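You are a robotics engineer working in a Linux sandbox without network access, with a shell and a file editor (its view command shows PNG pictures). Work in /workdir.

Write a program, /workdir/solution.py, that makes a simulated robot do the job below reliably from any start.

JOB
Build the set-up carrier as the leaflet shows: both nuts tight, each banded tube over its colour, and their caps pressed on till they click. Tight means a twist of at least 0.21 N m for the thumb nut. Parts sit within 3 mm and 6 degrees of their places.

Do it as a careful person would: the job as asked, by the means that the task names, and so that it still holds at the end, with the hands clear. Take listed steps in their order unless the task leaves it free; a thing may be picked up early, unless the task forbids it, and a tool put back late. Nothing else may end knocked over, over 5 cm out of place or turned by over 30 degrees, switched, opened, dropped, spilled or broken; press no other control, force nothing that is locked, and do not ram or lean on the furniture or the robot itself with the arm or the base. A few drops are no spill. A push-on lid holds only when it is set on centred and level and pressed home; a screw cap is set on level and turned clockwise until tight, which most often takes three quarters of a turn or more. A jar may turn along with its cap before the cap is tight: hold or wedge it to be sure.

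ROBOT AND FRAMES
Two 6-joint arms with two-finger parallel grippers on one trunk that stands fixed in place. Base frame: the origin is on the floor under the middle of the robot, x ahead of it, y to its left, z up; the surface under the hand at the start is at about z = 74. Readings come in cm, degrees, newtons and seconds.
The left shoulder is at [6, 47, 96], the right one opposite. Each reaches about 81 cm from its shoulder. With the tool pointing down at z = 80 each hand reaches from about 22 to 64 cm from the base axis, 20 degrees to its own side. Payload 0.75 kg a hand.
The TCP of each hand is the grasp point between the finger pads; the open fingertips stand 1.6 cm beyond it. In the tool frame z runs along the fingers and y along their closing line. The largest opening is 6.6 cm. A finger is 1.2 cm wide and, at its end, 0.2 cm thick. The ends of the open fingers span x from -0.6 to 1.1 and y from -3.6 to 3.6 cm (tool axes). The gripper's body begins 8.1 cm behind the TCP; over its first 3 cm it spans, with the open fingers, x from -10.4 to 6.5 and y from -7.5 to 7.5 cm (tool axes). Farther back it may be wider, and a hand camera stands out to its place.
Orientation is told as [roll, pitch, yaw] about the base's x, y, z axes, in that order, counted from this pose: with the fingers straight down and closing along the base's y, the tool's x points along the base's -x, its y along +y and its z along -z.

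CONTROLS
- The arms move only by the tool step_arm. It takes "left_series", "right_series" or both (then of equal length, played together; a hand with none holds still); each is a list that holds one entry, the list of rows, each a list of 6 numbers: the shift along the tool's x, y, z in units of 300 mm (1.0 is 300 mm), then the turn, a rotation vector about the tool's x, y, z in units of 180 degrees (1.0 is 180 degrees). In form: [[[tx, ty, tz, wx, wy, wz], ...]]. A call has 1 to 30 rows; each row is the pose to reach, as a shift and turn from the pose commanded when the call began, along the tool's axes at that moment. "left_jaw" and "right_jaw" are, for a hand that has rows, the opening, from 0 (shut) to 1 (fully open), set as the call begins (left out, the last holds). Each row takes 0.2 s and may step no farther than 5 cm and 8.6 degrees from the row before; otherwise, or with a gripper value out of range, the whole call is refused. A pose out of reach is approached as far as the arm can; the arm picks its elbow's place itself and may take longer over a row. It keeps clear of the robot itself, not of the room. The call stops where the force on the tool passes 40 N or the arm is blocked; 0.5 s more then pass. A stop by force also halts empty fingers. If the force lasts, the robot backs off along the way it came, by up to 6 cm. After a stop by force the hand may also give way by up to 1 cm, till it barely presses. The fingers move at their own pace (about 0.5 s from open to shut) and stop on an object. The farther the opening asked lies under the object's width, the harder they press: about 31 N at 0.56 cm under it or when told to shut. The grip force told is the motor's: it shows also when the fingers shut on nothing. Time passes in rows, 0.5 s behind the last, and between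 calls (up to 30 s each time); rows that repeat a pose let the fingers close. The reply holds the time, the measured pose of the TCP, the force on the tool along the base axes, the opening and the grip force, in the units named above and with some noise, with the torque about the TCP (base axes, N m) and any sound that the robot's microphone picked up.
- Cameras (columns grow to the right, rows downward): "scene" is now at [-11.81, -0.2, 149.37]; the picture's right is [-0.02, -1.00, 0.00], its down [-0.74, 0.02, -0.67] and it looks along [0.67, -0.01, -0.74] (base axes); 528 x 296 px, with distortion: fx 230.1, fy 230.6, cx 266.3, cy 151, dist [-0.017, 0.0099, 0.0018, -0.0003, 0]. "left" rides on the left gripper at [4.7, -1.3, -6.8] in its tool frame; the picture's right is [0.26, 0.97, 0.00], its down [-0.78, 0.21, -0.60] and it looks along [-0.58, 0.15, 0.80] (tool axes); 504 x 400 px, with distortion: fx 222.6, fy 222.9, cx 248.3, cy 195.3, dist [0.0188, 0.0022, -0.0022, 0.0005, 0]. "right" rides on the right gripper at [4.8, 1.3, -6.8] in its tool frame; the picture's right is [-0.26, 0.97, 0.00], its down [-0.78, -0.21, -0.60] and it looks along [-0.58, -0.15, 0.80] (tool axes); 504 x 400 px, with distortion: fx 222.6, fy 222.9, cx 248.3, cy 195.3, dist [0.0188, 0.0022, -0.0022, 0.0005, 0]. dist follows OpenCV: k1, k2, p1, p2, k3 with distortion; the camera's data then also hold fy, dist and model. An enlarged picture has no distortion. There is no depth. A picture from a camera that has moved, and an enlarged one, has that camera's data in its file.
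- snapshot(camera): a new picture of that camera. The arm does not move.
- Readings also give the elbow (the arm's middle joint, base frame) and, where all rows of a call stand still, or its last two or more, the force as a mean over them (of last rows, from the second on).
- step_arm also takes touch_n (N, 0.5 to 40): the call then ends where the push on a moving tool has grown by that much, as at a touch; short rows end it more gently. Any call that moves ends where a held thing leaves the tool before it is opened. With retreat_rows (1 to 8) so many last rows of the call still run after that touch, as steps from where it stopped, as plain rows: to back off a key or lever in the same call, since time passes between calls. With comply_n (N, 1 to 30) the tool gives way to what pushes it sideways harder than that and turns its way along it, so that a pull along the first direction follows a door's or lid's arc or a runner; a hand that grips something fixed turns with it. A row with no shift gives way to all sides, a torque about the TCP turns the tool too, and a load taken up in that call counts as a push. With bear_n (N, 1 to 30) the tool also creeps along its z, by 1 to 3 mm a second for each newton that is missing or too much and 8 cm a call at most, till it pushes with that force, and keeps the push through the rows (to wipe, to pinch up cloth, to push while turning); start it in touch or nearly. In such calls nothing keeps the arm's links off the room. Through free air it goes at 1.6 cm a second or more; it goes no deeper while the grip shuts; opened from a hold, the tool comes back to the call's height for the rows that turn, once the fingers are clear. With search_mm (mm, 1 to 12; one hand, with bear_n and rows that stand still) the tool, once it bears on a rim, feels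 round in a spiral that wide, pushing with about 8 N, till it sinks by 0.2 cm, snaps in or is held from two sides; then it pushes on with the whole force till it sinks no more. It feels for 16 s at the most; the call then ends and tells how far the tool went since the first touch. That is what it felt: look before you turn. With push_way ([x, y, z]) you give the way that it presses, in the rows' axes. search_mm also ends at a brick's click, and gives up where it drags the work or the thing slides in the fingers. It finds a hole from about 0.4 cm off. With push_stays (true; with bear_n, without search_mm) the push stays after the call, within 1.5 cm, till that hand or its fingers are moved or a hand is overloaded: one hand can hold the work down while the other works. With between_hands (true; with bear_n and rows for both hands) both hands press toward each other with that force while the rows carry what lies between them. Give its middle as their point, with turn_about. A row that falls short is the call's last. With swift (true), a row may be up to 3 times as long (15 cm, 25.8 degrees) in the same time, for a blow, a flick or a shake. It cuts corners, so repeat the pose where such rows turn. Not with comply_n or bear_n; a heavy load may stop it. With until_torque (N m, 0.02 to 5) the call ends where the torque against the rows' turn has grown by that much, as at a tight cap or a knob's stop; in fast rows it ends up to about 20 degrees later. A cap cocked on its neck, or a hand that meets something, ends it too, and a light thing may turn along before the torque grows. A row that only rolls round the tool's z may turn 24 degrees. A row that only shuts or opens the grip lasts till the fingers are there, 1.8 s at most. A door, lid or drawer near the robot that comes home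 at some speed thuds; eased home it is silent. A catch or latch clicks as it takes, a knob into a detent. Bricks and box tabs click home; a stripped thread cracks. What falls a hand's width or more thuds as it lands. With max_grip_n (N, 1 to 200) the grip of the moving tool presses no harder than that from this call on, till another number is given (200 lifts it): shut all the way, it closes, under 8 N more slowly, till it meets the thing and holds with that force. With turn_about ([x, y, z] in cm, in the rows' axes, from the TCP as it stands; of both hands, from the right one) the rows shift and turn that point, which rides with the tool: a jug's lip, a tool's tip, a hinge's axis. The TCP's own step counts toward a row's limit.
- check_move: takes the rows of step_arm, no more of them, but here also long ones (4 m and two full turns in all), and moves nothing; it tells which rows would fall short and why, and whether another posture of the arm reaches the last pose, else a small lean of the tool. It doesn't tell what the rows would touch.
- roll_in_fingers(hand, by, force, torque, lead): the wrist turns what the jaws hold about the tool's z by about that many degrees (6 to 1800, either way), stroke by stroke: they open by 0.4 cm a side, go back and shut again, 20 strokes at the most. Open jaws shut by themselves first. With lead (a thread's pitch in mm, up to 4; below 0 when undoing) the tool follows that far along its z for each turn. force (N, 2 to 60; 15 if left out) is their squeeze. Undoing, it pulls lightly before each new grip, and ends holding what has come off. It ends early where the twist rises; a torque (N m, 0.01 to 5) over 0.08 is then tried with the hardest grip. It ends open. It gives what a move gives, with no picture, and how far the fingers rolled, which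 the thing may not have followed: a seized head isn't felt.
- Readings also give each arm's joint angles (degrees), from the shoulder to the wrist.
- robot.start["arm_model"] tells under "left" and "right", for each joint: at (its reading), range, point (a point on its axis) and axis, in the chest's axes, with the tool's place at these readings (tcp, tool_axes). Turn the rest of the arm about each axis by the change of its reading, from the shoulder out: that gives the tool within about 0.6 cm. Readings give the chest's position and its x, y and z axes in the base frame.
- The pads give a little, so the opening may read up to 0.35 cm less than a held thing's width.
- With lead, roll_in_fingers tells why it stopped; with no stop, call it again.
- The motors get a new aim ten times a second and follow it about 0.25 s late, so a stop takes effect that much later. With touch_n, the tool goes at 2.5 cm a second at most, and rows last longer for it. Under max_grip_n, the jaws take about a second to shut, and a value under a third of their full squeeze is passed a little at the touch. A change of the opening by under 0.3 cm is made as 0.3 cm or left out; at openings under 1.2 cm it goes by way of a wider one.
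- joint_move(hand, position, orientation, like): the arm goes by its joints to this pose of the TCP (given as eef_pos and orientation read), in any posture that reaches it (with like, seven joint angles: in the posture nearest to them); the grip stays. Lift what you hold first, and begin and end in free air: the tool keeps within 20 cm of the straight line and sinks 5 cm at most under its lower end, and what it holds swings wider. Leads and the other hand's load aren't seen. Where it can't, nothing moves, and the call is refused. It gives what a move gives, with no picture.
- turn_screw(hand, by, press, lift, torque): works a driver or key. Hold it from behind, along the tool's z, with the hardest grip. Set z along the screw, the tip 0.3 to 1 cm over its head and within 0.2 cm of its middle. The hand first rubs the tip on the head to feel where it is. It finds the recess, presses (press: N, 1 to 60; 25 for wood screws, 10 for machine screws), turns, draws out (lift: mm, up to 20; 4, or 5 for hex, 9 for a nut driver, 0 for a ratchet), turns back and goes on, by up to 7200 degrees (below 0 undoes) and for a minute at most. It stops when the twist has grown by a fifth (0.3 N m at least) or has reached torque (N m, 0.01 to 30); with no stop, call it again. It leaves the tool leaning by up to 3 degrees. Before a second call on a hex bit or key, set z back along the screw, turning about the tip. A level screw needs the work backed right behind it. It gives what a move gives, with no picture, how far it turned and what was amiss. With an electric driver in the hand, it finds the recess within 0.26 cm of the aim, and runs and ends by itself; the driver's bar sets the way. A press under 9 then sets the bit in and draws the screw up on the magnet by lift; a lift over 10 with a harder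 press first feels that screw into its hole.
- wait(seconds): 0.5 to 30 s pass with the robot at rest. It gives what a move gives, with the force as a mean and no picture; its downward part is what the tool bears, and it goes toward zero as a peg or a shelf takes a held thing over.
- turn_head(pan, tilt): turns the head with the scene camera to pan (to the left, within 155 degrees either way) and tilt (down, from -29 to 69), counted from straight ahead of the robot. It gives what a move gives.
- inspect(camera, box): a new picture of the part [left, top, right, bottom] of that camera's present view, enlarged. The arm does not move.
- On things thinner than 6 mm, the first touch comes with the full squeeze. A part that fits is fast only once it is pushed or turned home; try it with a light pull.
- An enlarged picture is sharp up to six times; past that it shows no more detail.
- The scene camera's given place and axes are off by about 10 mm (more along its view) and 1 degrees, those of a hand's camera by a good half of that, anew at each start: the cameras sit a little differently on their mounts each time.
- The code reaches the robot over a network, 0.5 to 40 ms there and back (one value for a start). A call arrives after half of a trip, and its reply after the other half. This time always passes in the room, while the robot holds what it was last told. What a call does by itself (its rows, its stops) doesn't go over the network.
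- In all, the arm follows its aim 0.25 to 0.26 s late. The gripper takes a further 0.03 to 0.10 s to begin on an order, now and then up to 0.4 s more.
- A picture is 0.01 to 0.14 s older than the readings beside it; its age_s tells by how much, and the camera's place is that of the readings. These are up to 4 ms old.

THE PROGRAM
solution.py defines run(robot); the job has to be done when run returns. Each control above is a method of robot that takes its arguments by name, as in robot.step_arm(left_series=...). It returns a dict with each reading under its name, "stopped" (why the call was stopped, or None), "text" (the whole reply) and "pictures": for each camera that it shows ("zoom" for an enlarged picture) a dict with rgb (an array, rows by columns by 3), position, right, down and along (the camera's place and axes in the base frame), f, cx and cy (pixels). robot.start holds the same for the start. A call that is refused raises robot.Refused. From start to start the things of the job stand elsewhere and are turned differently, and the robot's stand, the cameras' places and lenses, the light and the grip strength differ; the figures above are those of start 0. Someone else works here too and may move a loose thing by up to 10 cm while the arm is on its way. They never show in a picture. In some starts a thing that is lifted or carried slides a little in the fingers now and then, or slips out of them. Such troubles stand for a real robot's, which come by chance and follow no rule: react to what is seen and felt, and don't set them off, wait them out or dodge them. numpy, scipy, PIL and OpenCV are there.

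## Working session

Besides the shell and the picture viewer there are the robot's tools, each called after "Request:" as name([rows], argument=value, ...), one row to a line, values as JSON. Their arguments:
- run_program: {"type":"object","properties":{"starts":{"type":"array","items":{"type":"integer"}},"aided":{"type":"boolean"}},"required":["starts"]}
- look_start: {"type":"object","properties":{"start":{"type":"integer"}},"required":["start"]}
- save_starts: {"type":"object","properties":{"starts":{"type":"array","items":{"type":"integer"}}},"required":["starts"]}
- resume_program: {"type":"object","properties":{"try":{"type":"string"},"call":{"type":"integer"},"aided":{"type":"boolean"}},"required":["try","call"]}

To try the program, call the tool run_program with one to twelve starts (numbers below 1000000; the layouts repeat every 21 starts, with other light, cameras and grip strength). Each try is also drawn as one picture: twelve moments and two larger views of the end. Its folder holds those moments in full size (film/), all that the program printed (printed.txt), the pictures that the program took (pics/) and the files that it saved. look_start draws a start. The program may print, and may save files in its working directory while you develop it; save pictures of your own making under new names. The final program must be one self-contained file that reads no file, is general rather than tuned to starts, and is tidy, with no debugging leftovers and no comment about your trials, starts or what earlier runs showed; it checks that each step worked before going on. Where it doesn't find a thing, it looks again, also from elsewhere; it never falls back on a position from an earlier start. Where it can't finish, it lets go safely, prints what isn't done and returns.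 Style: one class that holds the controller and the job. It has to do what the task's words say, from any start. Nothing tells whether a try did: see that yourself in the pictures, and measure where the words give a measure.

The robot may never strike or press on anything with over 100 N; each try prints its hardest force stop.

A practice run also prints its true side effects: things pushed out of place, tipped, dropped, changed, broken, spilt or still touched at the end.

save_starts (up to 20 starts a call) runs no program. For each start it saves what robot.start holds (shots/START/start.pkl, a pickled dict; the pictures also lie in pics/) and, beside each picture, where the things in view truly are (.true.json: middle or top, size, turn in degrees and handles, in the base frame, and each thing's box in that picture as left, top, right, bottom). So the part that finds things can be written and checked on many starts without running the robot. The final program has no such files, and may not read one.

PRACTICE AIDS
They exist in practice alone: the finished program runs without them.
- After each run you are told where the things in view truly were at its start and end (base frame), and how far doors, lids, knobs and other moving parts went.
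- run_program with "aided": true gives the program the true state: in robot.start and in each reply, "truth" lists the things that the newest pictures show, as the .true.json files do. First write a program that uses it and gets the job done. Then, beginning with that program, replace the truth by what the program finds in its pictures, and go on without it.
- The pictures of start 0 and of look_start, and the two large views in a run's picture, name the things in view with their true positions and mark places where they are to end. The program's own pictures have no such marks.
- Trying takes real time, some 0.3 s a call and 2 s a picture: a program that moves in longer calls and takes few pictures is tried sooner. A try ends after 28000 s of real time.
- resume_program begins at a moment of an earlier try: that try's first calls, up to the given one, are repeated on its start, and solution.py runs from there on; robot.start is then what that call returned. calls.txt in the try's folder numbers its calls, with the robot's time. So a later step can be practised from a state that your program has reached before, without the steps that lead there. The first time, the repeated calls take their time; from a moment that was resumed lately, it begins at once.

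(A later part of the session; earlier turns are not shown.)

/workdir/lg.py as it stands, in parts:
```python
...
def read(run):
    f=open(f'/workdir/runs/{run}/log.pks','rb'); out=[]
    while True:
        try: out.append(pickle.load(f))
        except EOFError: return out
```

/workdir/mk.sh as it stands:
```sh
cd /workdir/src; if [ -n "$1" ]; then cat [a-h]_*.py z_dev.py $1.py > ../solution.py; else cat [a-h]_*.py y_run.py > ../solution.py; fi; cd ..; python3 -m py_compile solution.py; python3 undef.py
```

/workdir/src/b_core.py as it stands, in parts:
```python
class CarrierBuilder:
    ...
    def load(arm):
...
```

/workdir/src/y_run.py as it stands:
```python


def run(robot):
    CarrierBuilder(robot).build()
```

```bash
cd /workdir && cp solution.py /workdir/dev/final_v1.py && sh mk.sh x9
```

```text
(no output)
```

Request:
run_program(starts=[229,230,216,212,221,226,220,223,228,215,227,213], aided=true)

```text
start 229: the program ran to its end; ended at 1399 s after 832 calls; force stops 0; side effects: none; picture: runs/025_start229/film.png
truly, at the start (base frame, cm): short yellow cup middle [33.4, 7.7, 77.6], turned 172.0 degrees; short yellow cup middle [67.6, 32.4, 77.2], turned -62.0 degrees; short yellow cup middle [62.8, 3.3, 77.6], turned -86.0 degrees; short yellow cup middle [39.2, 22.0, 77.6], turned 95.0 degrees; keeper plate middle [40.5, -1.0, 76.6], turned -90.0 degrees; blue-banded master tube middle [52.5, -24.5, 80.4], turned -90.0 degrees; white-banded master tube middle [60.5, -24.5, 80.4], turned -90.0 degrees; green-banded master tube middle [52.5, -31.5, 80.4], turned -90.0 degrees; orange-banded master tube middle [60.5, -31.5, 80.4], turned -90.0 degrees; thumb nut middle [31.3, 27.7, 75.1], turned 86.0 degrees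; thumb nut middle [34.5, 15.1, 75.7], turned -81.0 degrees; small red cap middle [34.2, -9.6, 75.6], turned -60.0 degrees; small red cap middle [31.4, -22.9, 75.2], turned 157.0 degrees; small red cap middle [38.5, -35.3, 75.6], turned -109.0 degrees; carrier kit board middle [49.0, -1.0, 75.5], turned -90.0 degrees; set-up carrier middle [54.0, -1.0, 77.4], turned -90.0 degrees
truly, at the end (base frame, cm): short yellow cup middle [54.0, -4.1, 79.4], turned 101.0 degrees; short yellow cup middle [54.0, 8.3, 79.4], turned -86.0 degrees; short yellow cup middle [54.0, -10.3, 79.4], turned -113.0 degrees; short yellow cup middle [54.0, 2.2, 79.4], turned 102.0 degrees; keeper plate middle [54.0, -0.9, 77.8], turned -90.0 degrees; blue-banded master tube middle [54.0, 8.4, 83.0], turned -36.0 degrees; white-banded master tube middle [54.0, 2.1, 83.0], turned -65.0 degrees; green-banded master tube middle [54.0, -4.1, 83.0], turned -66.0 degrees; orange-banded master tube middle [54.0, -10.3, 83.0], turned -69.0 degrees; thumb nut middle [54.0, -16.5, 78.9], turned -44.0 degrees; thumb nut middle [54.0, 14.5, 78.9], turned -79.0 degrees; small red cap middle [54.0, 8.4, 88.2], turned -35.0 degrees; small red cap middle [54.0, -10.3, 88.2], turned 85.0 degrees; small red cap middle [54.0, -4.1, 88.2], turned 25.0 degrees; small red cap middle [54.0, 2.1, 88.2], turned -31.0 degrees; brown mailer right front ear middle [45.3, 69.0, 74.1], turned to -0.0 degrees (shut 90.0, open 0.0)
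truly, parts that move: brown mailer right front ear turns from 90 (shut) to 0 (open) degrees: -0 at the start, -0 to -0 on the way, -0 at the end; brown mailer right inner wall turns from 90 (shut) to 0 (open) degrees: 0 at the start, 0 to 0 on the way, 0 at the end
The carrier is built.

start 230: the program ran to its end; ended at 1335 s after 853 calls; force stops 0; side effects: none; picture: runs/025_start230/film.png
truly, at the start (base frame, cm): short yellow cup middle [62.4, 10.2, 77.6], turned 29.0 degrees; short yellow cup middle [64.1, 19.3, 77.6], turned 44.0 degrees; short yellow cup middle [47.9, 17.0, 77.6], turned 160.0 degrees; short yellow cup middle [55.7, 18.2, 77.6], turned -72.0 degrees; keeper plate middle [40.5, -6.0, 76.6], turned -90.0 degrees; blue-banded master tube middle [52.5, -29.5, 80.4], turned -90.0 degrees; white-banded master tube middle [60.5, -29.5, 80.4], turned -90.0 degrees; green-banded master tube middle [52.5, -36.5, 80.4], turned -90.0 degrees; orange-banded master tube middle [60.5, -36.5, 80.4], turned -90.0 degrees; thumb nut middle [62.8, 28.8, 75.7], turned -71.0 degrees; thumb nut middle [42.8, 23.7, 75.7], turned 100.0 degrees; small red cap middle [42.8, -42.6, 74.7], turned 104.0 degrees; small red cap middle [44.7, -32.1, 75.6], turned -176.0 degrees; small red cap middle [33.2, -28.7, 75.6], turned 47.0 degrees; small red cap middle [40.0, -34.1, 75.6], turned -27.0 degrees; brown mailer front wall middle [45.2, 75.0, 74.1], turned to 0.0 degrees (shut 90.0, open 0.0)
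truly, at the end (base frame, cm): short yellow cup middle [54.0, -2.9, 79.4], turned 17.0 degrees; short yellow cup middle [54.0, -9.1, 79.4], turned 35.0 degrees; short yellow cup middle [54.0, -15.3, 79.4], turned 134.0 degrees; short yellow cup middle [54.0, 3.3, 79.4], turned -84.0 degrees; keeper plate middle [53.9, -6.1, 77.8], turned -90.0 degrees; blue-banded master tube middle [54.0, 3.4, 83.0], turned -32.0 degrees; white-banded master tube middle [54.0, -2.9, 83.0], turned -61.0 degrees; green-banded master tube middle [54.0, -9.1, 83.0], turned -64.0 degrees; orange-banded master tube middle [54.0, -15.3, 83.0], turned -68.0 degrees; thumb nut middle [54.0, 9.5, 78.9], turned -120.0 degrees; thumb nut middle [54.0, -21.5, 78.9], turned 23.0 degrees; small red cap middle [54.0, -15.3, 88.2], turned 55.0 degrees; small red cap middle [54.0, -2.9, 88.2], turned 177.0 degrees; small red cap middle [54.0, 3.4, 88.2], turned 0.0 degrees; small red cap middle [54.0, -9.1, 88.2], turned 22.0 degrees; brown mailer right front ear middle [45.3, 64.0, 74.1], turned to -0.0 degrees (shut 90.0, open 0.0)
truly, parts that move: brown mailer front wall turns from 90 (shut) to 0 (open) degrees: 0 at the start, 0 to 0 on the way, 0 at the end; brown mailer right front ear turns from 90 (shut) to 0 (open) degrees: -0 at the start, -0 to -0 on the way, -0 at the end
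The carrier is built.

start 216: the program ran to its end; ended at 1676 s after 1109 calls; force stops 0; side effects: none; picture: runs/025_start216/film.png
truly, at the start (base frame, cm): short yellow cup middle [37.8, 21.6, 77.6], turned -137.0 degrees; short yellow cup middle [37.8, 38.9, 77.6], turned 69.0 degrees; short yellow cup middle [72.1, 39.2, 77.3], turned -91.0 degrees; short yellow cup middle [52.5, 32.5, 77.6], turned -74.0 degrees; keeper plate middle [45.5, 9.0, 76.6], turned -90.0 degrees; blue-banded master tube middle [57.5, -14.5, 80.4], turned -90.0 degrees; white-banded master tube middle [65.5, -14.5, 80.4], turned -90.0 degrees; green-banded master tube middle [57.5, -21.5, 80.4], turned -90.0 degrees; orange-banded master tube middle [65.5, -21.5, 80.4], turned -90.0 degrees; thumb nut middle [41.3, 31.6, 75.7], turned 144.0 degrees; thumb nut middle [55.8, 39.2, 75.7], turned -21.0 degrees; small red cap middle [39.2, 8.6, 75.6], turned 43.0 degrees; small red cap middle [38.2, -12.4, 75.6], turned 103.0 degrees; small red cap middle [46.7, -24.3, 75.6], turned 67.0 degrees; small red cap middle [40.7, -23.4, 75.6], turned -22.0 degrees; carrier kit board middle [54.0, 9.0, 75.5], turned -90.0 degrees
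truly, at the end (base frame, cm): short yellow cup middle [58.9, 12.0, 79.4], turned -132.0 degrees; short yellow cup middle [58.9, 18.2, 79.4], turned 54.0 degrees; short yellow cup middle [58.9, -0.4, 79.4], turned -126.0 degrees; short yellow cup middle [58.9, 5.8, 79.4], turned -94.0 degrees; keeper plate middle [58.9, 9.0, 77.8], turned -90.0 degrees; blue-banded master tube middle [59.0, 18.2, 83.0], turned -76.0 degrees; white-banded master tube middle [59.0, 12.0, 83.0], turned -53.0 degrees; green-banded master tube middle [58.9, 5.8, 83.0], turned -114.0 degrees; orange-banded master tube middle [59.0, -0.4, 83.0], turned -75.0 degrees; thumb nut middle [59.0, 24.4, 78.9], turned 118.0 degrees; thumb nut middle [58.9, -6.6, 78.9], turned -114.0 degrees; small red cap middle [59.0, 18.2, 88.2], turned 64.0 degrees; small red cap middle [59.0, 12.0, 88.2], turned 131.0 degrees; small red cap middle [58.9, 5.8, 88.2], turned 24.0 degrees; small red cap middle [59.0, -0.4, 88.2], turned -62.0 degrees; brown mailer right front ear middle [50.3, 79.0, 74.1], turned to -0.0 degrees (shut 90.0, open 0.0)
truly, parts that move: brown mailer right front ear turns from 90 (shut) to 0 (open) degrees: -0 at the start, -0 to -0 on the way, -0 at the end
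The carrier is built.

start 212: the program ran to its end; ended at 1306 s after 834 calls; force stops 0; side effects: none; picture: runs/025_start212/film.png
truly, at the start (base frame, cm): short yellow cup middle [54.8, 18.8, 77.6], turned 83.0 degrees; short yellow cup middle [63.9, 27.7, 77.6], turned 65.0 degrees; short yellow cup middle [63.4, 7.3, 77.6], turned -119.0 degrees; short yellow cup middle [51.9, 26.6, 77.6], turned 143.0 degrees; keeper plate middle [40.5, -6.0, 76.6], turned -90.0 degrees; blue-banded master tube middle [52.5, -29.5, 80.4], turned -90.0 degrees; white-banded master tube middle [60.5, -29.5, 80.4], turned -90.0 degrees; green-banded master tube middle [52.5, -36.5, 80.4], turned -90.0 degrees; orange-banded master tube middle [60.5, -36.5, 80.4], turned -90.0 degrees; thumb nut middle [34.0, 13.0, 75.7], turned 83.0 degrees; thumb nut middle [31.7, 24.7, 75.2], turned 74.0 degrees; small red cap middle [33.3, -17.4, 75.6], turned 65.0 degrees; small red cap middle [47.7, -37.0, 75.6], turned -105.0 degrees; small red cap middle [31.7, -36.6, 75.3], turned 68.0 degrees; small red cap middle [48.4, -42.9, 74.7], turned 24.0 degrees; carrier kit board middle [49.0, -6.0, 75.5], turned -90.0 degrees
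truly, at the end (base frame, cm): short yellow cup middle [54.0, 3.2, 79.4], turned 70.0 degrees; short yellow cup middle [54.0, -3.0, 79.4], turned 30.0 degrees; short yellow cup middle [54.0, -9.2, 79.4], turned -122.0 degrees; short yellow cup middle [53.9, -15.4, 79.4], turned 66.0 degrees; keeper plate middle [54.0, -6.1, 77.8], turned -90.0 degrees; blue-banded master tube middle [54.0, 3.2, 83.0], turned -29.0 degrees; white-banded master tube middle [54.0, -2.9, 83.0], turned -65.0 degrees; green-banded master tube middle [54.0, -9.1, 83.0], turned -65.0 degrees; orange-banded master tube middle [53.9, -15.3, 83.0], turned -68.0 degrees; thumb nut middle [54.0, 9.5, 78.9], turned 67.0 degrees; thumb nut middle [53.9, -21.5, 78.9], turned -120.0 degrees; small red cap middle [54.0, 3.2, 88.2], turned 91.0 degrees; small red cap middle [54.0, -2.9, 88.2], turned -47.0 degrees; small red cap middle [53.9, -15.3, 88.2], turned -14.0 degrees; small red cap middle [54.0, -9.1, 88.2], turned -3.0 degrees; brown mailer right front ear middle [45.3, 64.0, 74.1], turned to -0.0 degrees (shut 90.0, open 0.0)
truly, parts that move: brown mailer right front ear turns from 90 (shut) to 0 (open) degrees: -0 at the start, -0 to -0 on the way, -0 at the end
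The carrier is built.

start 221: the program ran to its end; ended at 1210 s after 781 calls; force stops 0; side effects: none; picture: runs/025_start221/film.png
truly, at the start (base frame, cm): short yellow cup middle [63.8, -7.5, 77.6], turned -86.0 degrees; short yellow cup middle [64.8, 13.2, 77.6], turned -80.0 degrees; short yellow cup middle [48.9, 27.3, 77.6], turned -41.0 degrees; short yellow cup middle [30.6, 17.0, 77.3], turned -128.0 degrees; keeper plate middle [40.5, -6.0, 76.6], turned -90.0 degrees; blue-banded master tube middle [52.5, -29.5, 80.4], turned -90.0 degrees; white-banded master tube middle [60.5, -29.5, 80.4], turned -90.0 degrees; green-banded master tube middle [52.5, -36.5, 80.4], turned -90.0 degrees; orange-banded master tube middle [60.5, -36.5, 80.4], turned -90.0 degrees; thumb nut middle [46.1, 14.9, 75.7], turned -95.0 degrees; thumb nut middle [56.6, 25.1, 75.7], turned -138.0 degrees; small red cap middle [38.7, -31.2, 75.6], turned 162.0 degrees; small red cap middle [38.1, -39.5, 75.6], turned -5.0 degrees; small red cap middle [32.8, -20.6, 75.6], turned -4.0 degrees; small red cap middle [34.3, -11.2, 75.6], turned 56.0 degrees; carrier kit board middle [49.0, -6.0, 75.5], turned -90.0 degrees
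truly, at the end (base frame, cm): short yellow cup middle [54.0, -9.1, 79.4], turned -54.0 degrees; short yellow cup middle [54.0, -2.9, 79.4], turned -96.0 degrees; short yellow cup middle [54.0, 3.3, 79.4], turned -58.0 degrees; short yellow cup middle [53.9, -15.3, 79.4], turned 180.0 degrees; keeper plate middle [53.9, -6.1, 77.8], turned -90.0 degrees; blue-banded master tube middle [53.9, 3.3, 83.0], turned -50.0 degrees; white-banded master tube middle [54.0, -2.9, 83.0], turned -65.0 degrees; green-banded master tube middle [54.0, -9.1, 83.0], turned -65.0 degrees; orange-banded master tube middle [53.9, -15.3, 83.0], turned -68.0 degrees; thumb nut middle [53.9, -21.5, 78.9], turned -168.0 degrees; thumb nut middle [54.0, 9.5, 78.9], turned 180.0 degrees; small red cap middle [53.9, -15.3, 88.2], turned 169.0 degrees; small red cap middle [54.0, -9.1, 88.2], turned 36.0 degrees; small red cap middle [54.0, -2.9, 88.2], turned -34.0 degrees; small red cap middle [53.9, 3.3, 88.2], turned 77.0 degrees; brown mailer right front ear middle [45.3, 64.0, 74.1], turned to -0.0 degrees (shut 90.0, open 0.0)
truly, parts that move: brown mailer right front ear turns from 90 (shut) to 0 (open) degrees: -0 at the start, -0 to -0 on the way, -0 at the end
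The carrier is built.

start 226: the program ran to its end; ended at 1237 s after 775 calls; force stops 0; side effects: none; picture: runs/025_start226/film.png
truly, at the start (base frame, cm): short yellow cup middle [63.9, 9.5, 77.6], turned -107.0 degrees; short yellow cup middle [54.7, 25.6, 77.6], turned -171.0 degrees; short yellow cup middle [46.8, 20.9, 77.6], turned -72.0 degrees; short yellow cup middle [33.9, 27.2, 77.6], turned 125.0 degrees; keeper plate middle [40.5, -6.0, 76.6], turned -90.0 degrees; blue-banded master tube middle [52.5, -29.5, 80.4], turned -90.0 degrees; white-banded master tube middle [60.5, -29.5, 80.4], turned -90.0 degrees; green-banded master tube middle [52.5, -36.5, 80.4], turned -90.0 degrees; orange-banded master tube middle [60.5, -36.5, 80.4], turned -90.0 degrees; thumb nut middle [34.7, 15.0, 75.7], turned -39.0 degrees; thumb nut middle [63.9, 27.5, 75.7], turned -94.0 degrees; small red cap middle [48.0, -37.3, 75.6], turned -169.0 degrees; small red cap middle [66.0, -34.6, 75.4], turned 162.0 degrees; small red cap middle [31.0, -30.3, 74.7], turned 50.0 degrees; small red cap middle [42.4, -36.6, 75.6], turned -126.0 degrees; black hose plug middle [60.6, -68.1, 74.7], turned -90.0 degrees
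truly, at the end (base frame, cm): short yellow cup middle [54.0, -9.1, 79.4], turned -124.0 degrees; short yellow cup middle [54.0, -15.3, 79.4], turned 148.0 degrees; short yellow cup middle [53.9, -2.9, 79.4], turned -58.0 degrees; short yellow cup middle [54.0, 3.3, 79.4], turned 149.0 degrees; keeper plate middle [54.0, -5.9, 77.8], turned -90.0 degrees; blue-banded master tube middle [54.0, 3.3, 83.0], turned -49.0 degrees; white-banded master tube middle [54.0, -2.9, 83.0], turned -64.0 degrees; green-banded master tube middle [53.9, -9.1, 83.0], turned -64.0 degrees; orange-banded master tube middle [53.9, -15.3, 83.0], turned -67.0 degrees; thumb nut middle [53.9, -21.5, 78.9], turned -124.0 degrees; thumb nut middle [54.0, 9.5, 78.9], turned -132.0 degrees; small red cap middle [53.9, -9.1, 88.2], turned -143.0 degrees; small red cap middle [54.0, 3.3, 88.2], turned -160.0 degrees; small red cap middle [53.9, -15.3, 88.2], turned 65.0 degrees; small red cap middle [54.0, -2.9, 88.2], turned -66.0 degrees; brown mailer right front ear middle [45.3, 64.0, 74.1], turned to -0.0 degrees (shut 90.0, open 0.0)
truly, parts that move: brown mailer right front ear turns from 90 (shut) to 0 (open) degrees: -0 at the start, -0 to -0 on the way, -0 at the end; brown mailer right inner wall turns from 90 (shut) to 0 (open) degrees: 0 at the start, 0 to 0 on the way, 0 at the end
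The carrier is built.

start 220: the program ran to its end; ended at 1275 s after 821 calls; force stops 0; side effects: none; picture: runs/025_start220/film.png
truly, at the start (base frame, cm): short yellow cup middle [30.3, 22.4, 77.2], turned -176.0 degrees; short yellow cup middle [60.0, 35.0, 77.6], turned -90.0 degrees; short yellow cup middle [47.3, 36.4, 77.6], turned -1.0 degrees; short yellow cup middle [63.5, 17.3, 77.6], turned 11.0 degrees; keeper plate middle [40.5, 4.0, 76.6], turned -90.0 degrees; blue-banded master tube middle [52.5, -19.5, 80.4], turned -90.0 degrees; white-banded master tube middle [60.5, -19.5, 80.4], turned -90.0 degrees; green-banded master tube middle [52.5, -26.5, 80.4], turned -90.0 degrees; orange-banded master tube middle [60.5, -26.5, 80.4], turned -90.0 degrees; thumb nut middle [46.2, 26.8, 75.7], turned -82.0 degrees; thumb nut middle [34.2, 15.3, 75.7], turned 96.0 degrees; small red cap middle [60.8, 3.7, 75.6], turned 53.0 degrees; small red cap middle [31.8, -0.7, 75.3], turned -130.0 degrees; small red cap middle [42.0, -29.3, 75.6], turned -101.0 degrees; small red cap middle [46.3, -17.9, 75.6], turned 107.0 degrees; carrier kit board middle [49.0, 4.0, 75.5], turned -90.0 degrees
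truly, at the end (base frame, cm): short yellow cup middle [54.0, 13.3, 79.4], turned -168.0 degrees; short yellow cup middle [54.0, 0.9, 79.4], turned -121.0 degrees; short yellow cup middle [54.0, 7.1, 79.4], turned -26.0 degrees; short yellow cup middle [54.0, -5.3, 79.4], turned -9.0 degrees; keeper plate middle [54.0, 3.9, 77.8], turned -90.0 degrees; blue-banded master tube middle [54.0, 13.3, 83.0], turned -70.0 degrees; white-banded master tube middle [54.0, 7.1, 83.0], turned -40.0 degrees; green-banded master tube middle [54.0, 0.9, 83.0], turned -69.0 degrees; orange-banded master tube middle [54.0, -5.3, 83.0], turned -70.0 degrees; thumb nut middle [54.0, 19.5, 78.9], turned -113.0 degrees; thumb nut middle [53.9, -11.5, 78.9], turned 20.0 degrees; small red cap middle [54.0, 13.3, 88.2], turned 11.0 degrees; small red cap middle [54.0, -5.3, 88.2], turned 87.0 degrees; small red cap middle [54.0, 0.9, 88.2], turned -56.0 degrees; small red cap middle [54.0, 7.1, 88.2], turned 164.0 degrees; brown mailer right front ear middle [45.3, 74.0, 74.1], turned to -0.0 degrees (shut 90.0, open 0.0)
truly, parts that move: brown mailer right front ear turns from 90 (shut) to 0 (open) degrees: -0 at the start, -0 to -0 on the way, -0 at the end
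The carrier is built.

start 223: the program ran to its end; ended at 1361 s after 876 calls; force stops 0; side effects: none; picture: runs/025_start223/film.png
truly, at the start (base frame, cm): short yellow cup middle [40.2, 34.7, 77.6], turned -26.0 degrees; short yellow cup middle [63.3, 3.7, 77.6], turned 49.0 degrees; short yellow cup middle [30.8, 28.1, 77.3], turned 170.0 degrees; short yellow cup middle [53.5, 36.6, 77.6], turned -5.0 degrees; keeper plate middle [40.5, 4.0, 76.6], turned -90.0 degrees; blue-banded master tube middle [52.5, -19.5, 80.4], turned -90.0 degrees; white-banded master tube middle [60.5, -19.5, 80.4], turned -90.0 degrees; green-banded master tube middle [52.5, -26.5, 80.4], turned -90.0 degrees; orange-banded master tube middle [60.5, -26.5, 80.4], turned -90.0 degrees; thumb nut middle [31.4, 37.1, 75.3], turned -102.0 degrees; thumb nut middle [31.3, 8.4, 75.2], turned 66.0 degrees; small red cap middle [47.1, -8.2, 75.6], turned -32.0 degrees; small red cap middle [33.2, -32.5, 74.7], turned -84.0 degrees; small red cap middle [33.6, -20.5, 75.6], turned 167.0 degrees; small red cap middle [33.4, -4.6, 75.6], turned -53.0 degrees; carrier kit board middle [49.0, 4.0, 75.5], turned -90.0 degrees
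truly, at the end (base frame, cm): short yellow cup middle [54.0, 7.1, 79.4], turned -46.0 degrees; short yellow cup middle [54.0, -5.3, 79.4], turned 36.0 degrees; short yellow cup middle [54.0, 13.3, 79.4], turned 157.0 degrees; short yellow cup middle [54.0, 0.9, 79.4], turned -37.0 degrees; keeper plate middle [54.0, 4.0, 77.8], turned -90.0 degrees; blue-banded master tube middle [54.0, 13.3, 83.0], turned -65.0 degrees; white-banded master tube middle [54.0, 7.1, 83.0], turned -38.0 degrees; green-banded master tube middle [54.0, 0.9, 83.0], turned -62.0 degrees; orange-banded master tube middle [54.1, -5.3, 83.0], turned -66.0 degrees; thumb nut middle [54.0, -11.5, 78.9], turned 17.0 degrees; thumb nut middle [54.0, 19.5, 78.9], turned -50.0 degrees; small red cap middle [54.0, 7.1, 88.2], turned -31.0 degrees; small red cap middle [54.1, -5.3, 88.2], turned -117.0 degrees; small red cap middle [54.0, 0.9, 88.2], turned 138.0 degrees; small red cap middle [54.0, 13.3, 88.2], turned -26.0 degrees; brown mailer right front ear middle [45.3, 74.0, 74.1], turned to -0.0 degrees (shut 90.0, open 0.0)
truly, parts that move: brown mailer right front ear turns from 90 (shut) to 0 (open) degrees: -0 at the start, -0 to -0 on the way, -0 at the end; brown mailer right inner wall turns from 90 (shut) to 0 (open) degrees: 0 at the start, 0 to 0 on the way, 0 at the end
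The carrier is built.

start 228: the program ran to its end; ended at 1336 s after 836 calls; force stops 0; side effects: none; picture: runs/025_start228/film.png
truly, at the start (base frame, cm): short yellow cup middle [43.4, 28.2, 77.6], turned -85.0 degrees; short yellow cup middle [58.7, 31.5, 77.6], turned 78.0 degrees; short yellow cup middle [51.0, 32.6, 77.6], turned -11.0 degrees; short yellow cup middle [34.6, 29.4, 77.6], turned -103.0 degrees; keeper plate middle [40.5, 4.0, 76.6], turned -90.0 degrees; blue-banded master tube middle [52.5, -19.5, 80.4], turned -90.0 degrees; white-banded master tube middle [60.5, -19.5, 80.4], turned -90.0 degrees; green-banded master tube middle [52.5, -26.5, 80.4], turned -90.0 degrees; orange-banded master tube middle [60.5, -26.5, 80.4], turned -90.0 degrees; thumb nut middle [66.5, 29.4, 75.0], turned 56.0 degrees; thumb nut middle [34.3, 14.6, 75.7], turned 180.0 degrees; small red cap middle [37.9, -31.6, 75.3], turned -15.0 degrees; small red cap middle [56.4, -31.6, 75.3], turned -44.0 degrees; small red cap middle [49.4, -30.8, 75.6], turned -65.0 degrees; small red cap middle [45.1, -21.8, 75.6], turned -24.0 degrees; carrier kit board middle [49.0, 4.0, 75.5], turned -90.0 degrees
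truly, at the end (base frame, cm): short yellow cup middle [54.0, 13.3, 79.4], turned -93.0 degrees; short yellow cup middle [54.0, 0.9, 79.4], turned 54.0 degrees; short yellow cup middle [54.0, -5.3, 79.4], turned -10.0 degrees; short yellow cup middle [54.0, 7.1, 79.4], turned -112.0 degrees; keeper plate middle [54.0, 4.0, 77.8], turned -90.0 degrees; blue-banded master tube middle [54.0, 13.4, 83.0], turned -67.0 degrees; white-banded master tube middle [54.0, 7.2, 83.0], turned -54.0 degrees; green-banded master tube middle [54.0, 0.9, 83.0], turned -68.0 degrees; orange-banded master tube middle [54.0, -5.3, 83.0], turned -65.0 degrees; thumb nut middle [54.0, -11.5, 78.9], turned -57.0 degrees; thumb nut middle [54.0, 19.5, 78.9], turned 143.0 degrees; small red cap middle [54.0, 0.9, 88.2], turned 122.0 degrees; small red cap middle [54.0, 7.2, 88.2], turned 93.0 degrees; small red cap middle [54.0, -5.3, 88.2], turned -43.0 degrees; small red cap middle [54.0, 13.4, 88.2], turned 26.0 degrees; brown mailer right front ear middle [45.3, 74.0, 74.1], turned to -0.0 degrees (shut 90.0, open 0.0)
truly, parts that move: brown mailer right front ear turns from 90 (shut) to 0 (open) degrees: -0 at the start, -0 to -0 on the way, -0 at the end
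The carrier is built.

start 215: the program ran to its end; ended at 1297 s after 803 calls; force stops 0; side effects: none; picture: runs/025_start215/film.png
truly, at the start (base frame, cm): short yellow cup middle [63.3, 19.4, 77.6], turned -177.0 degrees; short yellow cup middle [62.9, 26.6, 77.6], turned 159.0 degrees; short yellow cup middle [51.0, 22.5, 77.6], turned -90.0 degrees; short yellow cup middle [44.1, 30.9, 77.6], turned 91.0 degrees; keeper plate middle [40.5, -1.0, 76.6], turned -90.0 degrees; blue-banded master tube middle [52.5, -24.5, 80.4], turned -90.0 degrees; white-banded master tube middle [60.5, -24.5, 80.4], turned -90.0 degrees; green-banded master tube middle [52.5, -31.5, 80.4], turned -90.0 degrees; orange-banded master tube middle [60.5, -31.5, 80.4], turned -90.0 degrees; thumb nut middle [37.4, 23.9, 75.7], turned 15.0 degrees; thumb nut middle [38.5, 31.3, 75.7], turned 89.0 degrees; small red cap middle [36.0, -36.9, 75.2], turned 138.0 degrees; small red cap middle [32.0, -10.6, 75.4], turned -15.0 degrees; small red cap middle [31.7, -21.5, 75.3], turned 53.0 degrees; small red cap middle [46.3, -21.3, 75.6], turned -87.0 degrees; carrier kit board middle [49.0, -1.0, 75.5], turned -90.0 degrees
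truly, at the end (base frame, cm): short yellow cup middle [53.9, 8.3, 79.4], turned 170.0 degrees; short yellow cup middle [54.0, -4.1, 79.4], turned 131.0 degrees; short yellow cup middle [54.0, 2.1, 79.4], turned -104.0 degrees; short yellow cup middle [54.0, -10.3, 79.4], turned 54.0 degrees; keeper plate middle [54.0, -1.1, 77.8], turned -90.0 degrees; blue-banded master tube middle [53.9, 8.3, 83.0], turned -35.0 degrees; white-banded master tube middle [54.0, 2.1, 83.0], turned -66.0 degrees; green-banded master tube middle [54.0, -4.0, 83.0], turned -65.0 degrees; orange-banded master tube middle [54.0, -10.3, 83.0], turned -67.0 degrees; thumb nut middle [54.0, -16.5, 78.9], turned -62.0 degrees; thumb nut middle [54.0, 14.5, 78.9], turned 53.0 degrees; small red cap middle [54.0, 2.1, 88.2], turned -92.0 degrees; small red cap middle [54.0, -10.3, 88.2], turned -136.0 degrees; small red cap middle [54.0, -4.0, 88.2], turned -95.0 degrees; small red cap middle [53.9, 8.3, 88.2], turned -26.0 degrees; brown mailer right front ear middle [45.3, 69.0, 74.1], turned to -0.0 degrees (shut 90.0, open 0.0)
truly, parts that move: brown mailer right front ear turns from 90 (shut) to 0 (open) degrees: -0 at the start, -0 to -0 on the way, -0 at the end
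The carrier is built.

start 227: the program ran to its end; ended at 1233 s after 746 calls; force stops 0; side effects: none; picture: runs/025_start227/film.png
truly, at the start (base frame, cm): short yellow cup middle [62.3, 20.3, 77.6], turned 89.0 degrees; short yellow cup middle [33.3, 30.5, 77.6], turned 136.0 degrees; short yellow cup middle [30.6, 20.6, 77.3], turned -94.0 degrees; short yellow cup middle [49.2, 28.3, 77.6], turned 167.0 degrees; keeper plate middle [40.5, -1.0, 76.6], turned -90.0 degrees; blue-banded master tube middle [52.5, -24.5, 80.4], turned -90.0 degrees; white-banded master tube middle [60.5, -24.5, 80.4], turned -90.0 degrees; green-banded master tube middle [52.5, -31.5, 80.4], turned -90.0 degrees; orange-banded master tube middle [60.5, -31.5, 80.4], turned -90.0 degrees; thumb nut middle [33.9, 14.8, 75.7], turned 84.0 degrees; thumb nut middle [31.4, 0.3, 75.1], turned -157.0 degrees; small red cap middle [61.7, -6.2, 75.6], turned -63.0 degrees; small red cap middle [35.2, -26.6, 75.6], turned -2.0 degrees; small red cap middle [46.8, -36.6, 75.3], turned -168.0 degrees; carrier kit board middle [49.0, -1.0, 75.5], turned -90.0 degrees; set-up carrier middle [54.0, -1.0, 77.4], turned -90.0 degrees
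truly, at the end (base frame, cm): short yellow cup middle [54.0, -4.2, 79.4], turned 68.0 degrees; short yellow cup middle [54.0, 8.2, 79.4], turned 128.0 degrees; short yellow cup middle [54.0, -10.4, 79.4], turned -127.0 degrees; short yellow cup middle [54.0, 2.0, 79.4], turned 148.0 degrees; keeper plate middle [53.9, -1.1, 77.8], turned -90.0 degrees; blue-banded master tube middle [54.0, 8.3, 83.0], turned -37.0 degrees; white-banded master tube middle [54.0, 2.1, 83.0], turned -66.0 degrees; green-banded master tube middle [54.0, -4.1, 83.0], turned -65.0 degrees; orange-banded master tube middle [54.0, -10.3, 83.0], turned -68.0 degrees; thumb nut middle [54.0, 14.5, 78.9], turned 72.0 degrees; thumb nut middle [54.0, -16.5, 78.9], turned -157.0 degrees; small red cap middle [54.0, 2.1, 88.2], turned -58.0 degrees; small red cap middle [54.0, -10.3, 88.2], turned 72.0 degrees; small red cap middle [54.0, -4.1, 88.2], turned -25.0 degrees; small red cap middle [54.0, 8.3, 88.2], turned -25.0 degrees; brown mailer right front ear middle [45.3, 69.0, 74.1], turned to -0.0 degrees (shut 90.0, open 0.0)
truly, parts that move: brown mailer right front ear turns from 90 (shut) to 0 (open) degrees: -0 at the start, -0 to -0 on the way, -0 at the end; brown mailer right inner wall turns from 90 (shut) to 0 (open) degrees: 0 at the start, 0 to 0 on the way, 0 at the end
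The carrier is built.

start 213: the program ran to its end; ended at 1290 s after 818 calls; force stops 0; side effects: none; picture: runs/025_start213/film.png
truly, at the start (base frame, cm): short yellow cup middle [59.1, 17.0, 77.6], turned 39.0 degrees; short yellow cup middle [47.9, 28.1, 77.6], turned -111.0 degrees; short yellow cup middle [42.0, 20.9, 77.6], turned 178.0 degrees; short yellow cup middle [29.6, 22.9, 77.6], turned -40.0 degrees; keeper plate middle [35.5, -1.0, 76.6], turned -90.0 degrees; blue-banded master tube middle [47.5, -24.5, 80.4], turned -90.0 degrees; white-banded master tube middle [55.5, -24.5, 80.4], turned -90.0 degrees; green-banded master tube middle [47.5, -31.5, 80.4], turned -90.0 degrees; orange-banded master tube middle [55.5, -31.5, 80.4], turned -90.0 degrees; thumb nut middle [26.8, 10.5, 75.3], turned 26.0 degrees; thumb nut middle [29.1, 15.3, 75.7], turned 22.0 degrees; small red cap middle [61.0, -6.2, 75.4], turned -104.0 degrees; small red cap middle [27.8, -31.4, 75.6], turned 33.0 degrees; small red cap middle [55.6, -4.3, 75.6], turned -108.0 degrees; small red cap middle [29.5, -9.9, 75.6], turned 13.0 degrees; carrier kit board middle [44.0, -1.0, 75.5], turned -90.0 degrees
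truly, at the end (base frame, cm): short yellow cup middle [48.9, -10.3, 79.4], turned 30.0 degrees; short yellow cup middle [49.0, 2.1, 79.4], turned -134.0 degrees; short yellow cup middle [49.0, -4.1, 79.4], turned 164.0 degrees; short yellow cup middle [48.9, 8.3, 79.4], turned -37.0 degrees; keeper plate middle [48.9, -0.9, 77.8], turned -90.0 degrees; blue-banded master tube middle [48.9, 8.4, 83.0], turned -36.0 degrees; white-banded master tube middle [49.0, 2.2, 83.0], turned -66.0 degrees; green-banded master tube middle [49.0, -4.0, 83.0], turned -64.0 degrees; orange-banded master tube middle [49.0, -10.2, 83.0], turned -68.0 degrees; thumb nut middle [48.9, -16.5, 78.9], turned -174.0 degrees; thumb nut middle [49.0, 14.5, 78.9], turned -2.0 degrees; small red cap middle [49.0, 2.2, 88.2], turned -114.0 degrees; small red cap middle [49.0, -10.2, 88.2], turned 38.0 degrees; small red cap middle [49.0, -4.0, 88.2], turned -120.0 degrees; small red cap middle [48.9, 8.4, 88.2], turned 35.0 degrees; brown mailer right front ear middle [40.3, 69.0, 74.1], turned to -0.0 degrees (shut 90.0, open 0.0)
truly, parts that move: brown mailer right front ear turns from 90 (shut) to 0 (open) degrees: -0 at the start, -0 to -0 on the way, -0 at the end
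The carrier is built.
```

```bash
cd /workdir && python3 dev/sum.py 025 | cut -c1-190
```

```text
## 025_start212 ['real 3302.21 cpu 127.58 calls 834']
 look JOLT 99 l 0.78/116 [ 6.1 17.8 10.7] d [ 0.04 -0.08 0.38] [-0.22 -0.39 -0.26]
 grip 531 True 0.74 0.74 o 1.97 in [5.68 0.01 9.47] d [1.36 0.01 2.45] [ 0.84 0.1 -0.55] sp [0.03 0.01 0.03] [ -1.49 -23.63 1.11] ax[-0.3 0.2] t0 ERR [-0.01 -0.01 0.11] t
 look JOLT 542 r 0.86/173 [-0.3 9.1 19. ] d [-0.02 0.18 0.03] [-0.08 -0.04 -0.03]
  over {'cap': (0.8, 0.08), 'cup': (0.58, 0.05), 'nut': (0.84, 0.06), 'plate': (0.8, 0.08), 'tube': (0.79, 0.13)}
## 025_start213 ['real 3248.78 cpu 128.1 calls 818']
 look JOLT 413 r 0.72/156 [ -0.3 -15.4 7.3] d [ 0.11 0.02 -0.06] [ 0.12 0.03 -0.11]
  over {'cap': (0.78, 0.08), 'cup': (0.52, 0.07), 'nut': (0.85, 0.07), 'plate': (0.88, 0.18), 'tube': (0.79, 0.07)}
## 025_start215 ['real 3139.34 cpu 130.18 calls 803']
 plan cap [-20.83 -9.66 -1.03] ax[-40.9 -9.3] t47 -> None 1.02
 plan cap [-20.83 -9.66 -1.03] ax[-40.9 -9.3] t47 -> None 1.03
 plan cap [-20.83 -9.66 -1.03] ax[-40.9 -9.3] t47 -> None 1.06
 plan cap [-20.83 -9.66 -1.03] ax[-40.9 -9.3] t47 -> None 1.19
 plan cap [-20.83 -9.66 -1.03] ax[-40.9 -9.3] t47 -> None 1.08
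  over {'cap': (0.77, 0.06), 'cup': (0.52, 0.06), 'nut': (0.85, 0.03), 'plate': (0.9, 0.1), 'tube': (0.74, 0.1)}
## 025_start216 ['real 4230.17 cpu 135.2 calls 1109']
 grip 672 True 0.72 0.72 o 2.38 in [ 4.07 -0.07 6.99] d [-0.47 -0.07 0.3 ] [ 3.41 0.53 -2.31] sp [0.02 0.01 0.01] [ 0.25 -9.19 7.59] ax[-3.6 -2.4] t4 ERR [0. 0.08 0.07] t
 look JOLT 1010 r 0.70/279 [-12.8 -38.9 7.1] d [-0.42 0.11 0.07] [-0.33 0.36 -0.32]
  over {'cap': (0.77, 0.09), 'cup': (0.55, 0.09), 'nut': (0.86, 0.05), 'plate': (0.86, 0.14), 'tube': (0.84, 0.11)}
## 025_start220 ['real 3097.33 cpu 126.93 calls 821']
 plan cap [-21.08 -4.7 -1.3 ] ax[-31.3 -0.9] t33 -> None 1.16
 plan cap [-21.08 -4.7 -1.3 ] ax[-31.3 -0.9] t33 -> None 1.24
 plan cap [-21.08 -4.7 -1.3 ] ax[-31.3 -0.9] t33 -> None 1.29
 plan cap [-21.08 -4.7 -1.3 ] ax[-31.3 -0.9] t33 -> None 1.21
 plan cap [-21.08 -4.7 -1.3 ] ax[-31.3 -0.9] t33 -> None 1.19
  over {'cap': (0.79, 0.08), 'cup': (0.55, 0.07), 'nut': (0.85, 0.06), 'plate': (0.87, 0.11), 'tube': (0.81, 0.14)}
## 025_start221 ['real 3020.71 cpu 117.44 calls 781']
 look JOLT 66 r 0.82/262 [ 0.1 -9.6 9.7] d [0.14 0.07 0.3 ] [ 0.14 -0.29 0.06]
 look JOLT 501 r 0.83/180 [-0.3 9.3 16. ] d [ 0.06 0.18 -0. ] [ 0. -0.02 0.05]
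  over {'cap': (0.79, 0.1), 'cup': (0.58, 0.05), 'nut': (0.84, 0.08), 'plate': (0.89, 0.16), 'tube': (0.79, 0.1)}
## 025_start223 ['real 3412.05 cpu 133.63 calls 876']
  over {'cap': (0.79, 0.1), 'cup': (0.55, 0.06), 'nut': (0.83, 0.05), 'plate': (0.86, 0.12), 'tube': (0.78, 0.15)}
## 025_start226 ['real 3006.76 cpu 118.72 calls 775']
 SLID 500 [array([ 0. , 15.57]), array([ -0.13, -15.43])] []
 look JOLT 507 r 0.82/236 [-0.1 9.3 15.9] d [ 0.04 0.14 -0.01] [-0.09 0.15 -0.16]
  over {'cap': (0.77, 0.09), 'cup': (0.54, 0.09), 'nut': (0.84, 0.04), 'plate': (0.86, 0.1), 'tube': (0.81, 0.09)}
## 025_start227 ['real 3005.09 cpu 118.25 calls 746']
 look JOLT 211 r 0.67/166 [ 0. -3.1 8.7] d [0.03 0.07 0.11] [-0.02 -0.53 0.14]
  over {'cap': (0.79, 0.09), 'cup': (0.54, 0.06), 'nut': (0.83, 0.06), 'plate': (0.87, 0.13), 'tube': (0.81, 0.14)}
## 025_start228 ['real 3321.54 cpu 139.51 calls 836']
 grip 83 True 0.83 0.72 o 3.86 in [2.86 0.04 5.58] d [0.66 0.04 1.23] [ 0.69 -0.36 -0.37] sp [0.02 0.01 0.02] [ 4.82 27.68 0.39] ax[-0.6 -0.6] t1 ERR [ 0.09 -0.05 0.04] t
 look JOLT 201 l 0.68/227 [0. 2.9 3.8] d [ 0.06 -0.02 0.01] [ 0.17 0.12 -0.14]
 look JOLT 336 l 0.75/190 [-19.5 -3.7 3.7] d [-0.04 0.03 -0.24] [ 0.3 0.3 -0.05]
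  over {'cap': (0.78, 0.08), 'cup': (0.55, 0.04), 'nut': (0.85, 0.04), 'plate': (0.88, 0.11), 'tube': (0.78, 0.11)}
## 025_start229 ['real 3307.27 cpu 155.63 calls 832']
 # 91 step_arm stopped in row 9 (right hand): the held thing left the tool; the commanded pose is now the measured one | 
 grip LOST 92 0.0
 SEATED 103 cup False [-0.01 -3.08 1.82] ax[-0.4 -0.5] t1 0.03 0.05 ERR [-0.03 6.19 0.07] true t0
 # 396 step_arm stopped in row 3 (left hand): the held thing left the tool; the commanded pose is now the measured one | 
  over {'cap': (0.79, 0.11), 'cup': (0.57, 0.06), 'nut': (0.85, 0.06), 'plate': (0.89, 0.06), 'tube': (0.8, 0.11)}
## 025_start230 ['real 3274.41 cpu 118.55 calls 853']
  over {'cap': (0.8, 0.1), 'cup': (0.57, 0.03), 'nut': (0.85, 0.05), 'plate': (0.91, 0.14), 'tube': (0.8, 0.13)}
```

```bash
cd /workdir && for r in runs/025_start229 runs/025_start216; do echo $r; grep -E "^  stroke|^ strokes|===== (nut|making)" $r/out.txt | awk '/=====/{if(a)print a"\n"b"\n"c"\n"d; print; a=b=c=d=""; next} /strokes/{print; next} {a=b;b=c;c=d;d=$0}' | cut -c1-150; done
```

```text
runs/025_start229
===== nut 1 272 413.8
 strokes left 25 6.0 [7, -173]
  stroke 359 4 (180.0, False) 0.09 [-0.38, -0.1, 0.13] [-16.4, 10.3, 1.9] 2.69
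  stroke 363 4 (180.0, False) 0.02 [-0.35, -0.06, 0.2] [-16.8, 10.7, 1.2] 2.7
  stroke 369 4 (15.0, True) 0.0 [-0.11, 0.18, -0.47] [6.2, -3.2, -0.3] 2.72
  stroke 376 5 (22.5, True) 0.0 [-0.1, -0.06, -0.22] [2.3, -1.4, 0.0] 2.72
===== nut 2 379 657.4
 strokes right 25 0.0 [-162, 18]
  stroke 517 4 (180.0, False) 0.1 [0.06, -0.22, 0.12] [6.0, 4.0, -0.3] 2.7
  stroke 521 4 (180.0, False) 0.04 [0.05, -0.31, 0.15] [3.4, 1.5, 0.8] 2.7
  stroke 528 5 (37.5, True) 0.0 [-0.08, 0.15, -0.35] [6.5, 4.2, 0.8] 2.7
  stroke 534 4 (37.5, True) 0.0 [-0.02, 0.1, -0.25] [8.1, 5.4, 2.5] 2.72
===== making way 537 1012.0
runs/025_start216
===== nut 1 204 275.1
 strokes left 25 6.0 [7, -173]
  stroke 289 4 (180.0, False) 0.07 [-0.11, -0.03, 0.14] [-14.8, 6.5, 0.6] 2.9
  stroke 294 5 (180.0, False) 0.0 [-0.25, -0.08, 0.15] [-18.5, 8.8, 1.9] 2.87
  stroke 300 4 (45.0, True) 0.01 [-0.05, -0.13, -0.39] [-3.0, 1.4, 1.0] 2.69
  stroke 308 6 (0.0, True) 0.0 [-0.07, -0.12, -0.33] [-11.0, 5.5, -1.7] 2.69
===== nut 2 311 515.3
 strokes right 6 39.0 [26, -8]
  stroke 634 4 (37.5, False) 0.35 [-0.09, 0.12, 0.13] [-9.3, -8.2, 3.1] 2.83
  stroke 638 4 (37.5, False) 0.35 [-0.01, 0.03, 0.29] [-10.2, -12.6, 4.9] 2.9
  stroke 642 4 (30.0, True) 0.35 [0.03, 0.15, -0.4] [6.6, 8.4, 2.6] 2.73
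  stroke 648 4 (37.5, True) 0.35 [0.21, -0.14, 0.12] [-6.2, -6.3, 0.1] 2.76
===== making way 651 1096.0
```

```bash
cd /workdir && cat > dev/nuts.py <<'EOF'
import sys,glob,re,pickle
for d in sorted(glob.glob(f'/workdir/runs/{sys.argv[1]}*')):
    L=open(d+'/out.txt').read().split('\n'); seqs=[]
    for l in L:
        if l.startswith(' strokes'): seqs.append([l.strip()])
        m=re.match(r'  stroke (\d+) \d+ \(([\d.]+), (\w+)\)',l)
        if m: seqs[-1].append((int(m[1]),float(m[2]),m[3]=='True'))
    T={}; texts={}
    f=open(d+'/log.pks','rb')
    while True:
        try: n,c,k,r=pickle.load(f)
        except EOFError: break
        if r.get('truth') and c in('snapshot','inspect'): T[n]=[(t['centre'],t['yaw']) for t in r['truth'] if t['name']=='thumb nut' and t['centre'][2]>78.5]
        if 'until_torque' in k and r['stopped']: texts[n]=r['stopped']
    for i,s in enumerate(seqs):
        st=s[1:]; tot=sum(a for _,a,_ in st)
        side=lambda c: (c[1]>5 and i==0) or (c[1]<0 and i==1)
        def yaw(n):
            for m in range(n,n+6):
                for c,y in T.get(m,[]):
                    if side(c): return y
        end=[y for m in sorted(T) for c,y in T[m] if side(c)][-1]
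        print(d[-3:],s[0][8:34],len(st),tot,''.join('T' if r else '.' for _,_,r in st)[-70:],[(a,yaw(n)) for n,a,r in st if r][-4:],'end',end)
print(list(texts.values())[-1])
EOF
python3 dev/nuts.py 025
```

```text
212 left 17 12.0 [14, -102] 21 2355.0 ...................TT [(60.0, 67.0), (15.0, 67.0)] end 67.0
212 right 25 0.0 [152, -28] 14 2205.0 ............TT [(22.5, -116.0), (22.5, -120.0)] end -120.0
213 left 25 6.0 [8, -172] 14 2212.5 ............TT [(22.5, 7.0), (30.0, -2.0)] end -2.0
213 right 25 0.0 [151, -29] 14 2220.0 ............TT [(30.0, -173.0), (30.0, -175.0)] end -174.0
215 left 25 0.0 [132, -48] 14 2182.5 ............TT [(7.5, 55.0), (15.0, 52.0)] end 53.0
215 right 25 0.0 [-163, 17] 14 2250.0 ............TT [(75.0, -61.0), (15.0, -62.0)] end -62.0
216 left 25 6.0 [7, -173] 14 2205.0 ............TT [(45.0, 118.0), (0.0, 117.0)] end 118.0
216 right 6 39.0 [26, -8] 65 2430.0 ...............................................................TT [(30.0, -114.0), (37.5, -114.0)] end -114.0
220 left 25 6.0 [8, -172] 14 2175.0 ............TT [(7.5, -109.0), (7.5, -113.0)] end -113.0
220 right 25 0.0 [-158, 22] 14 2205.0 ............TT [(22.5, 23.0), (22.5, 20.0)] end 20.0
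221 left 17 12.0 [14, -102] 21 2362.5 ...................TT [(82.5, 180.0), (0.0, 180.0)] end 180.0
221 right 25 0.0 [151, -29] 14 2212.5 ............TT [(22.5, -161.0), (30.0, -169.0)] end -168.0
223 left 25 6.0 [8, -172] 14 2227.5 ............TT [(30.0, -45.0), (37.5, -50.0)] end -50.0
223 right 15 0.0 [-23, -128] 24 2370.0 ......................TT [(30.0, 17.0), (30.0, 17.0)] end 17.0
226 left 17 12.0 [14, -106] 22 2385.0 ..................T.TT [(30.0, -129.0), (37.5, -132.0), (37.5, -132.0)] end -132.0
226 right 25 0.0 [152, -28] 14 2220.0 ............TT [(30.0, -124.0), (30.0, -124.0)] end -124.0
227 left 25 0.0 [131, -49] 14 2197.5 ............TT [(37.5, 72.0), (0.0, 72.0)] end 72.0
227 right 25 0.0 [-163, 17] 14 2235.0 ............TT [(60.0, -154.0), (15.0, -157.0)] end -157.0
228 left 25 6.0 [8, -172] 14 2197.5 ............TT [(15.0, 148.0), (22.5, 143.0)] end 143.0
228 right 25 0.0 [-159, 21] 14 2227.5 ............TT [(52.5, -57.0), (15.0, -57.0)] end -57.0
229 left 25 6.0 [7, -173] 14 2197.5 ............TT [(15.0, -78.0), (22.5, -79.0)] end -79.0
229 right 25 0.0 [-162, 18] 14 2235.0 ............TT [(37.5, -39.0), (37.5, -44.0)] end -44.0
230 left 14 6.0 [11, -87] 26 2370.0 ........................TT [(15.0, -117.0), (15.0, -120.0)] end -120.0
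230 right 25 0.0 [-167, 13] 14 2227.5 ............TT [(52.5, 27.0), (15.0, 23.0)] end 23.0
stopped in row 5 (right hand): the torque grew by the amount asked; the commanded pose is now the measured one
```

```bash
cd /workdir && sh mk.sh && cmp solution.py dev/final_v1.py && grep -nE "open\(|pickle|truth|print\(" solution.py
```

```text
1805:                print(f"The {arm.name} hand has let go where it is: {failure}.")
1814:            print(f"Stopped: {failure}. Not done: {', '.join(name for name, _ in steps)}.")
1817:            print(f"Not confirmed: {doubt}.")
1819:            print("The carrier is built.")
```

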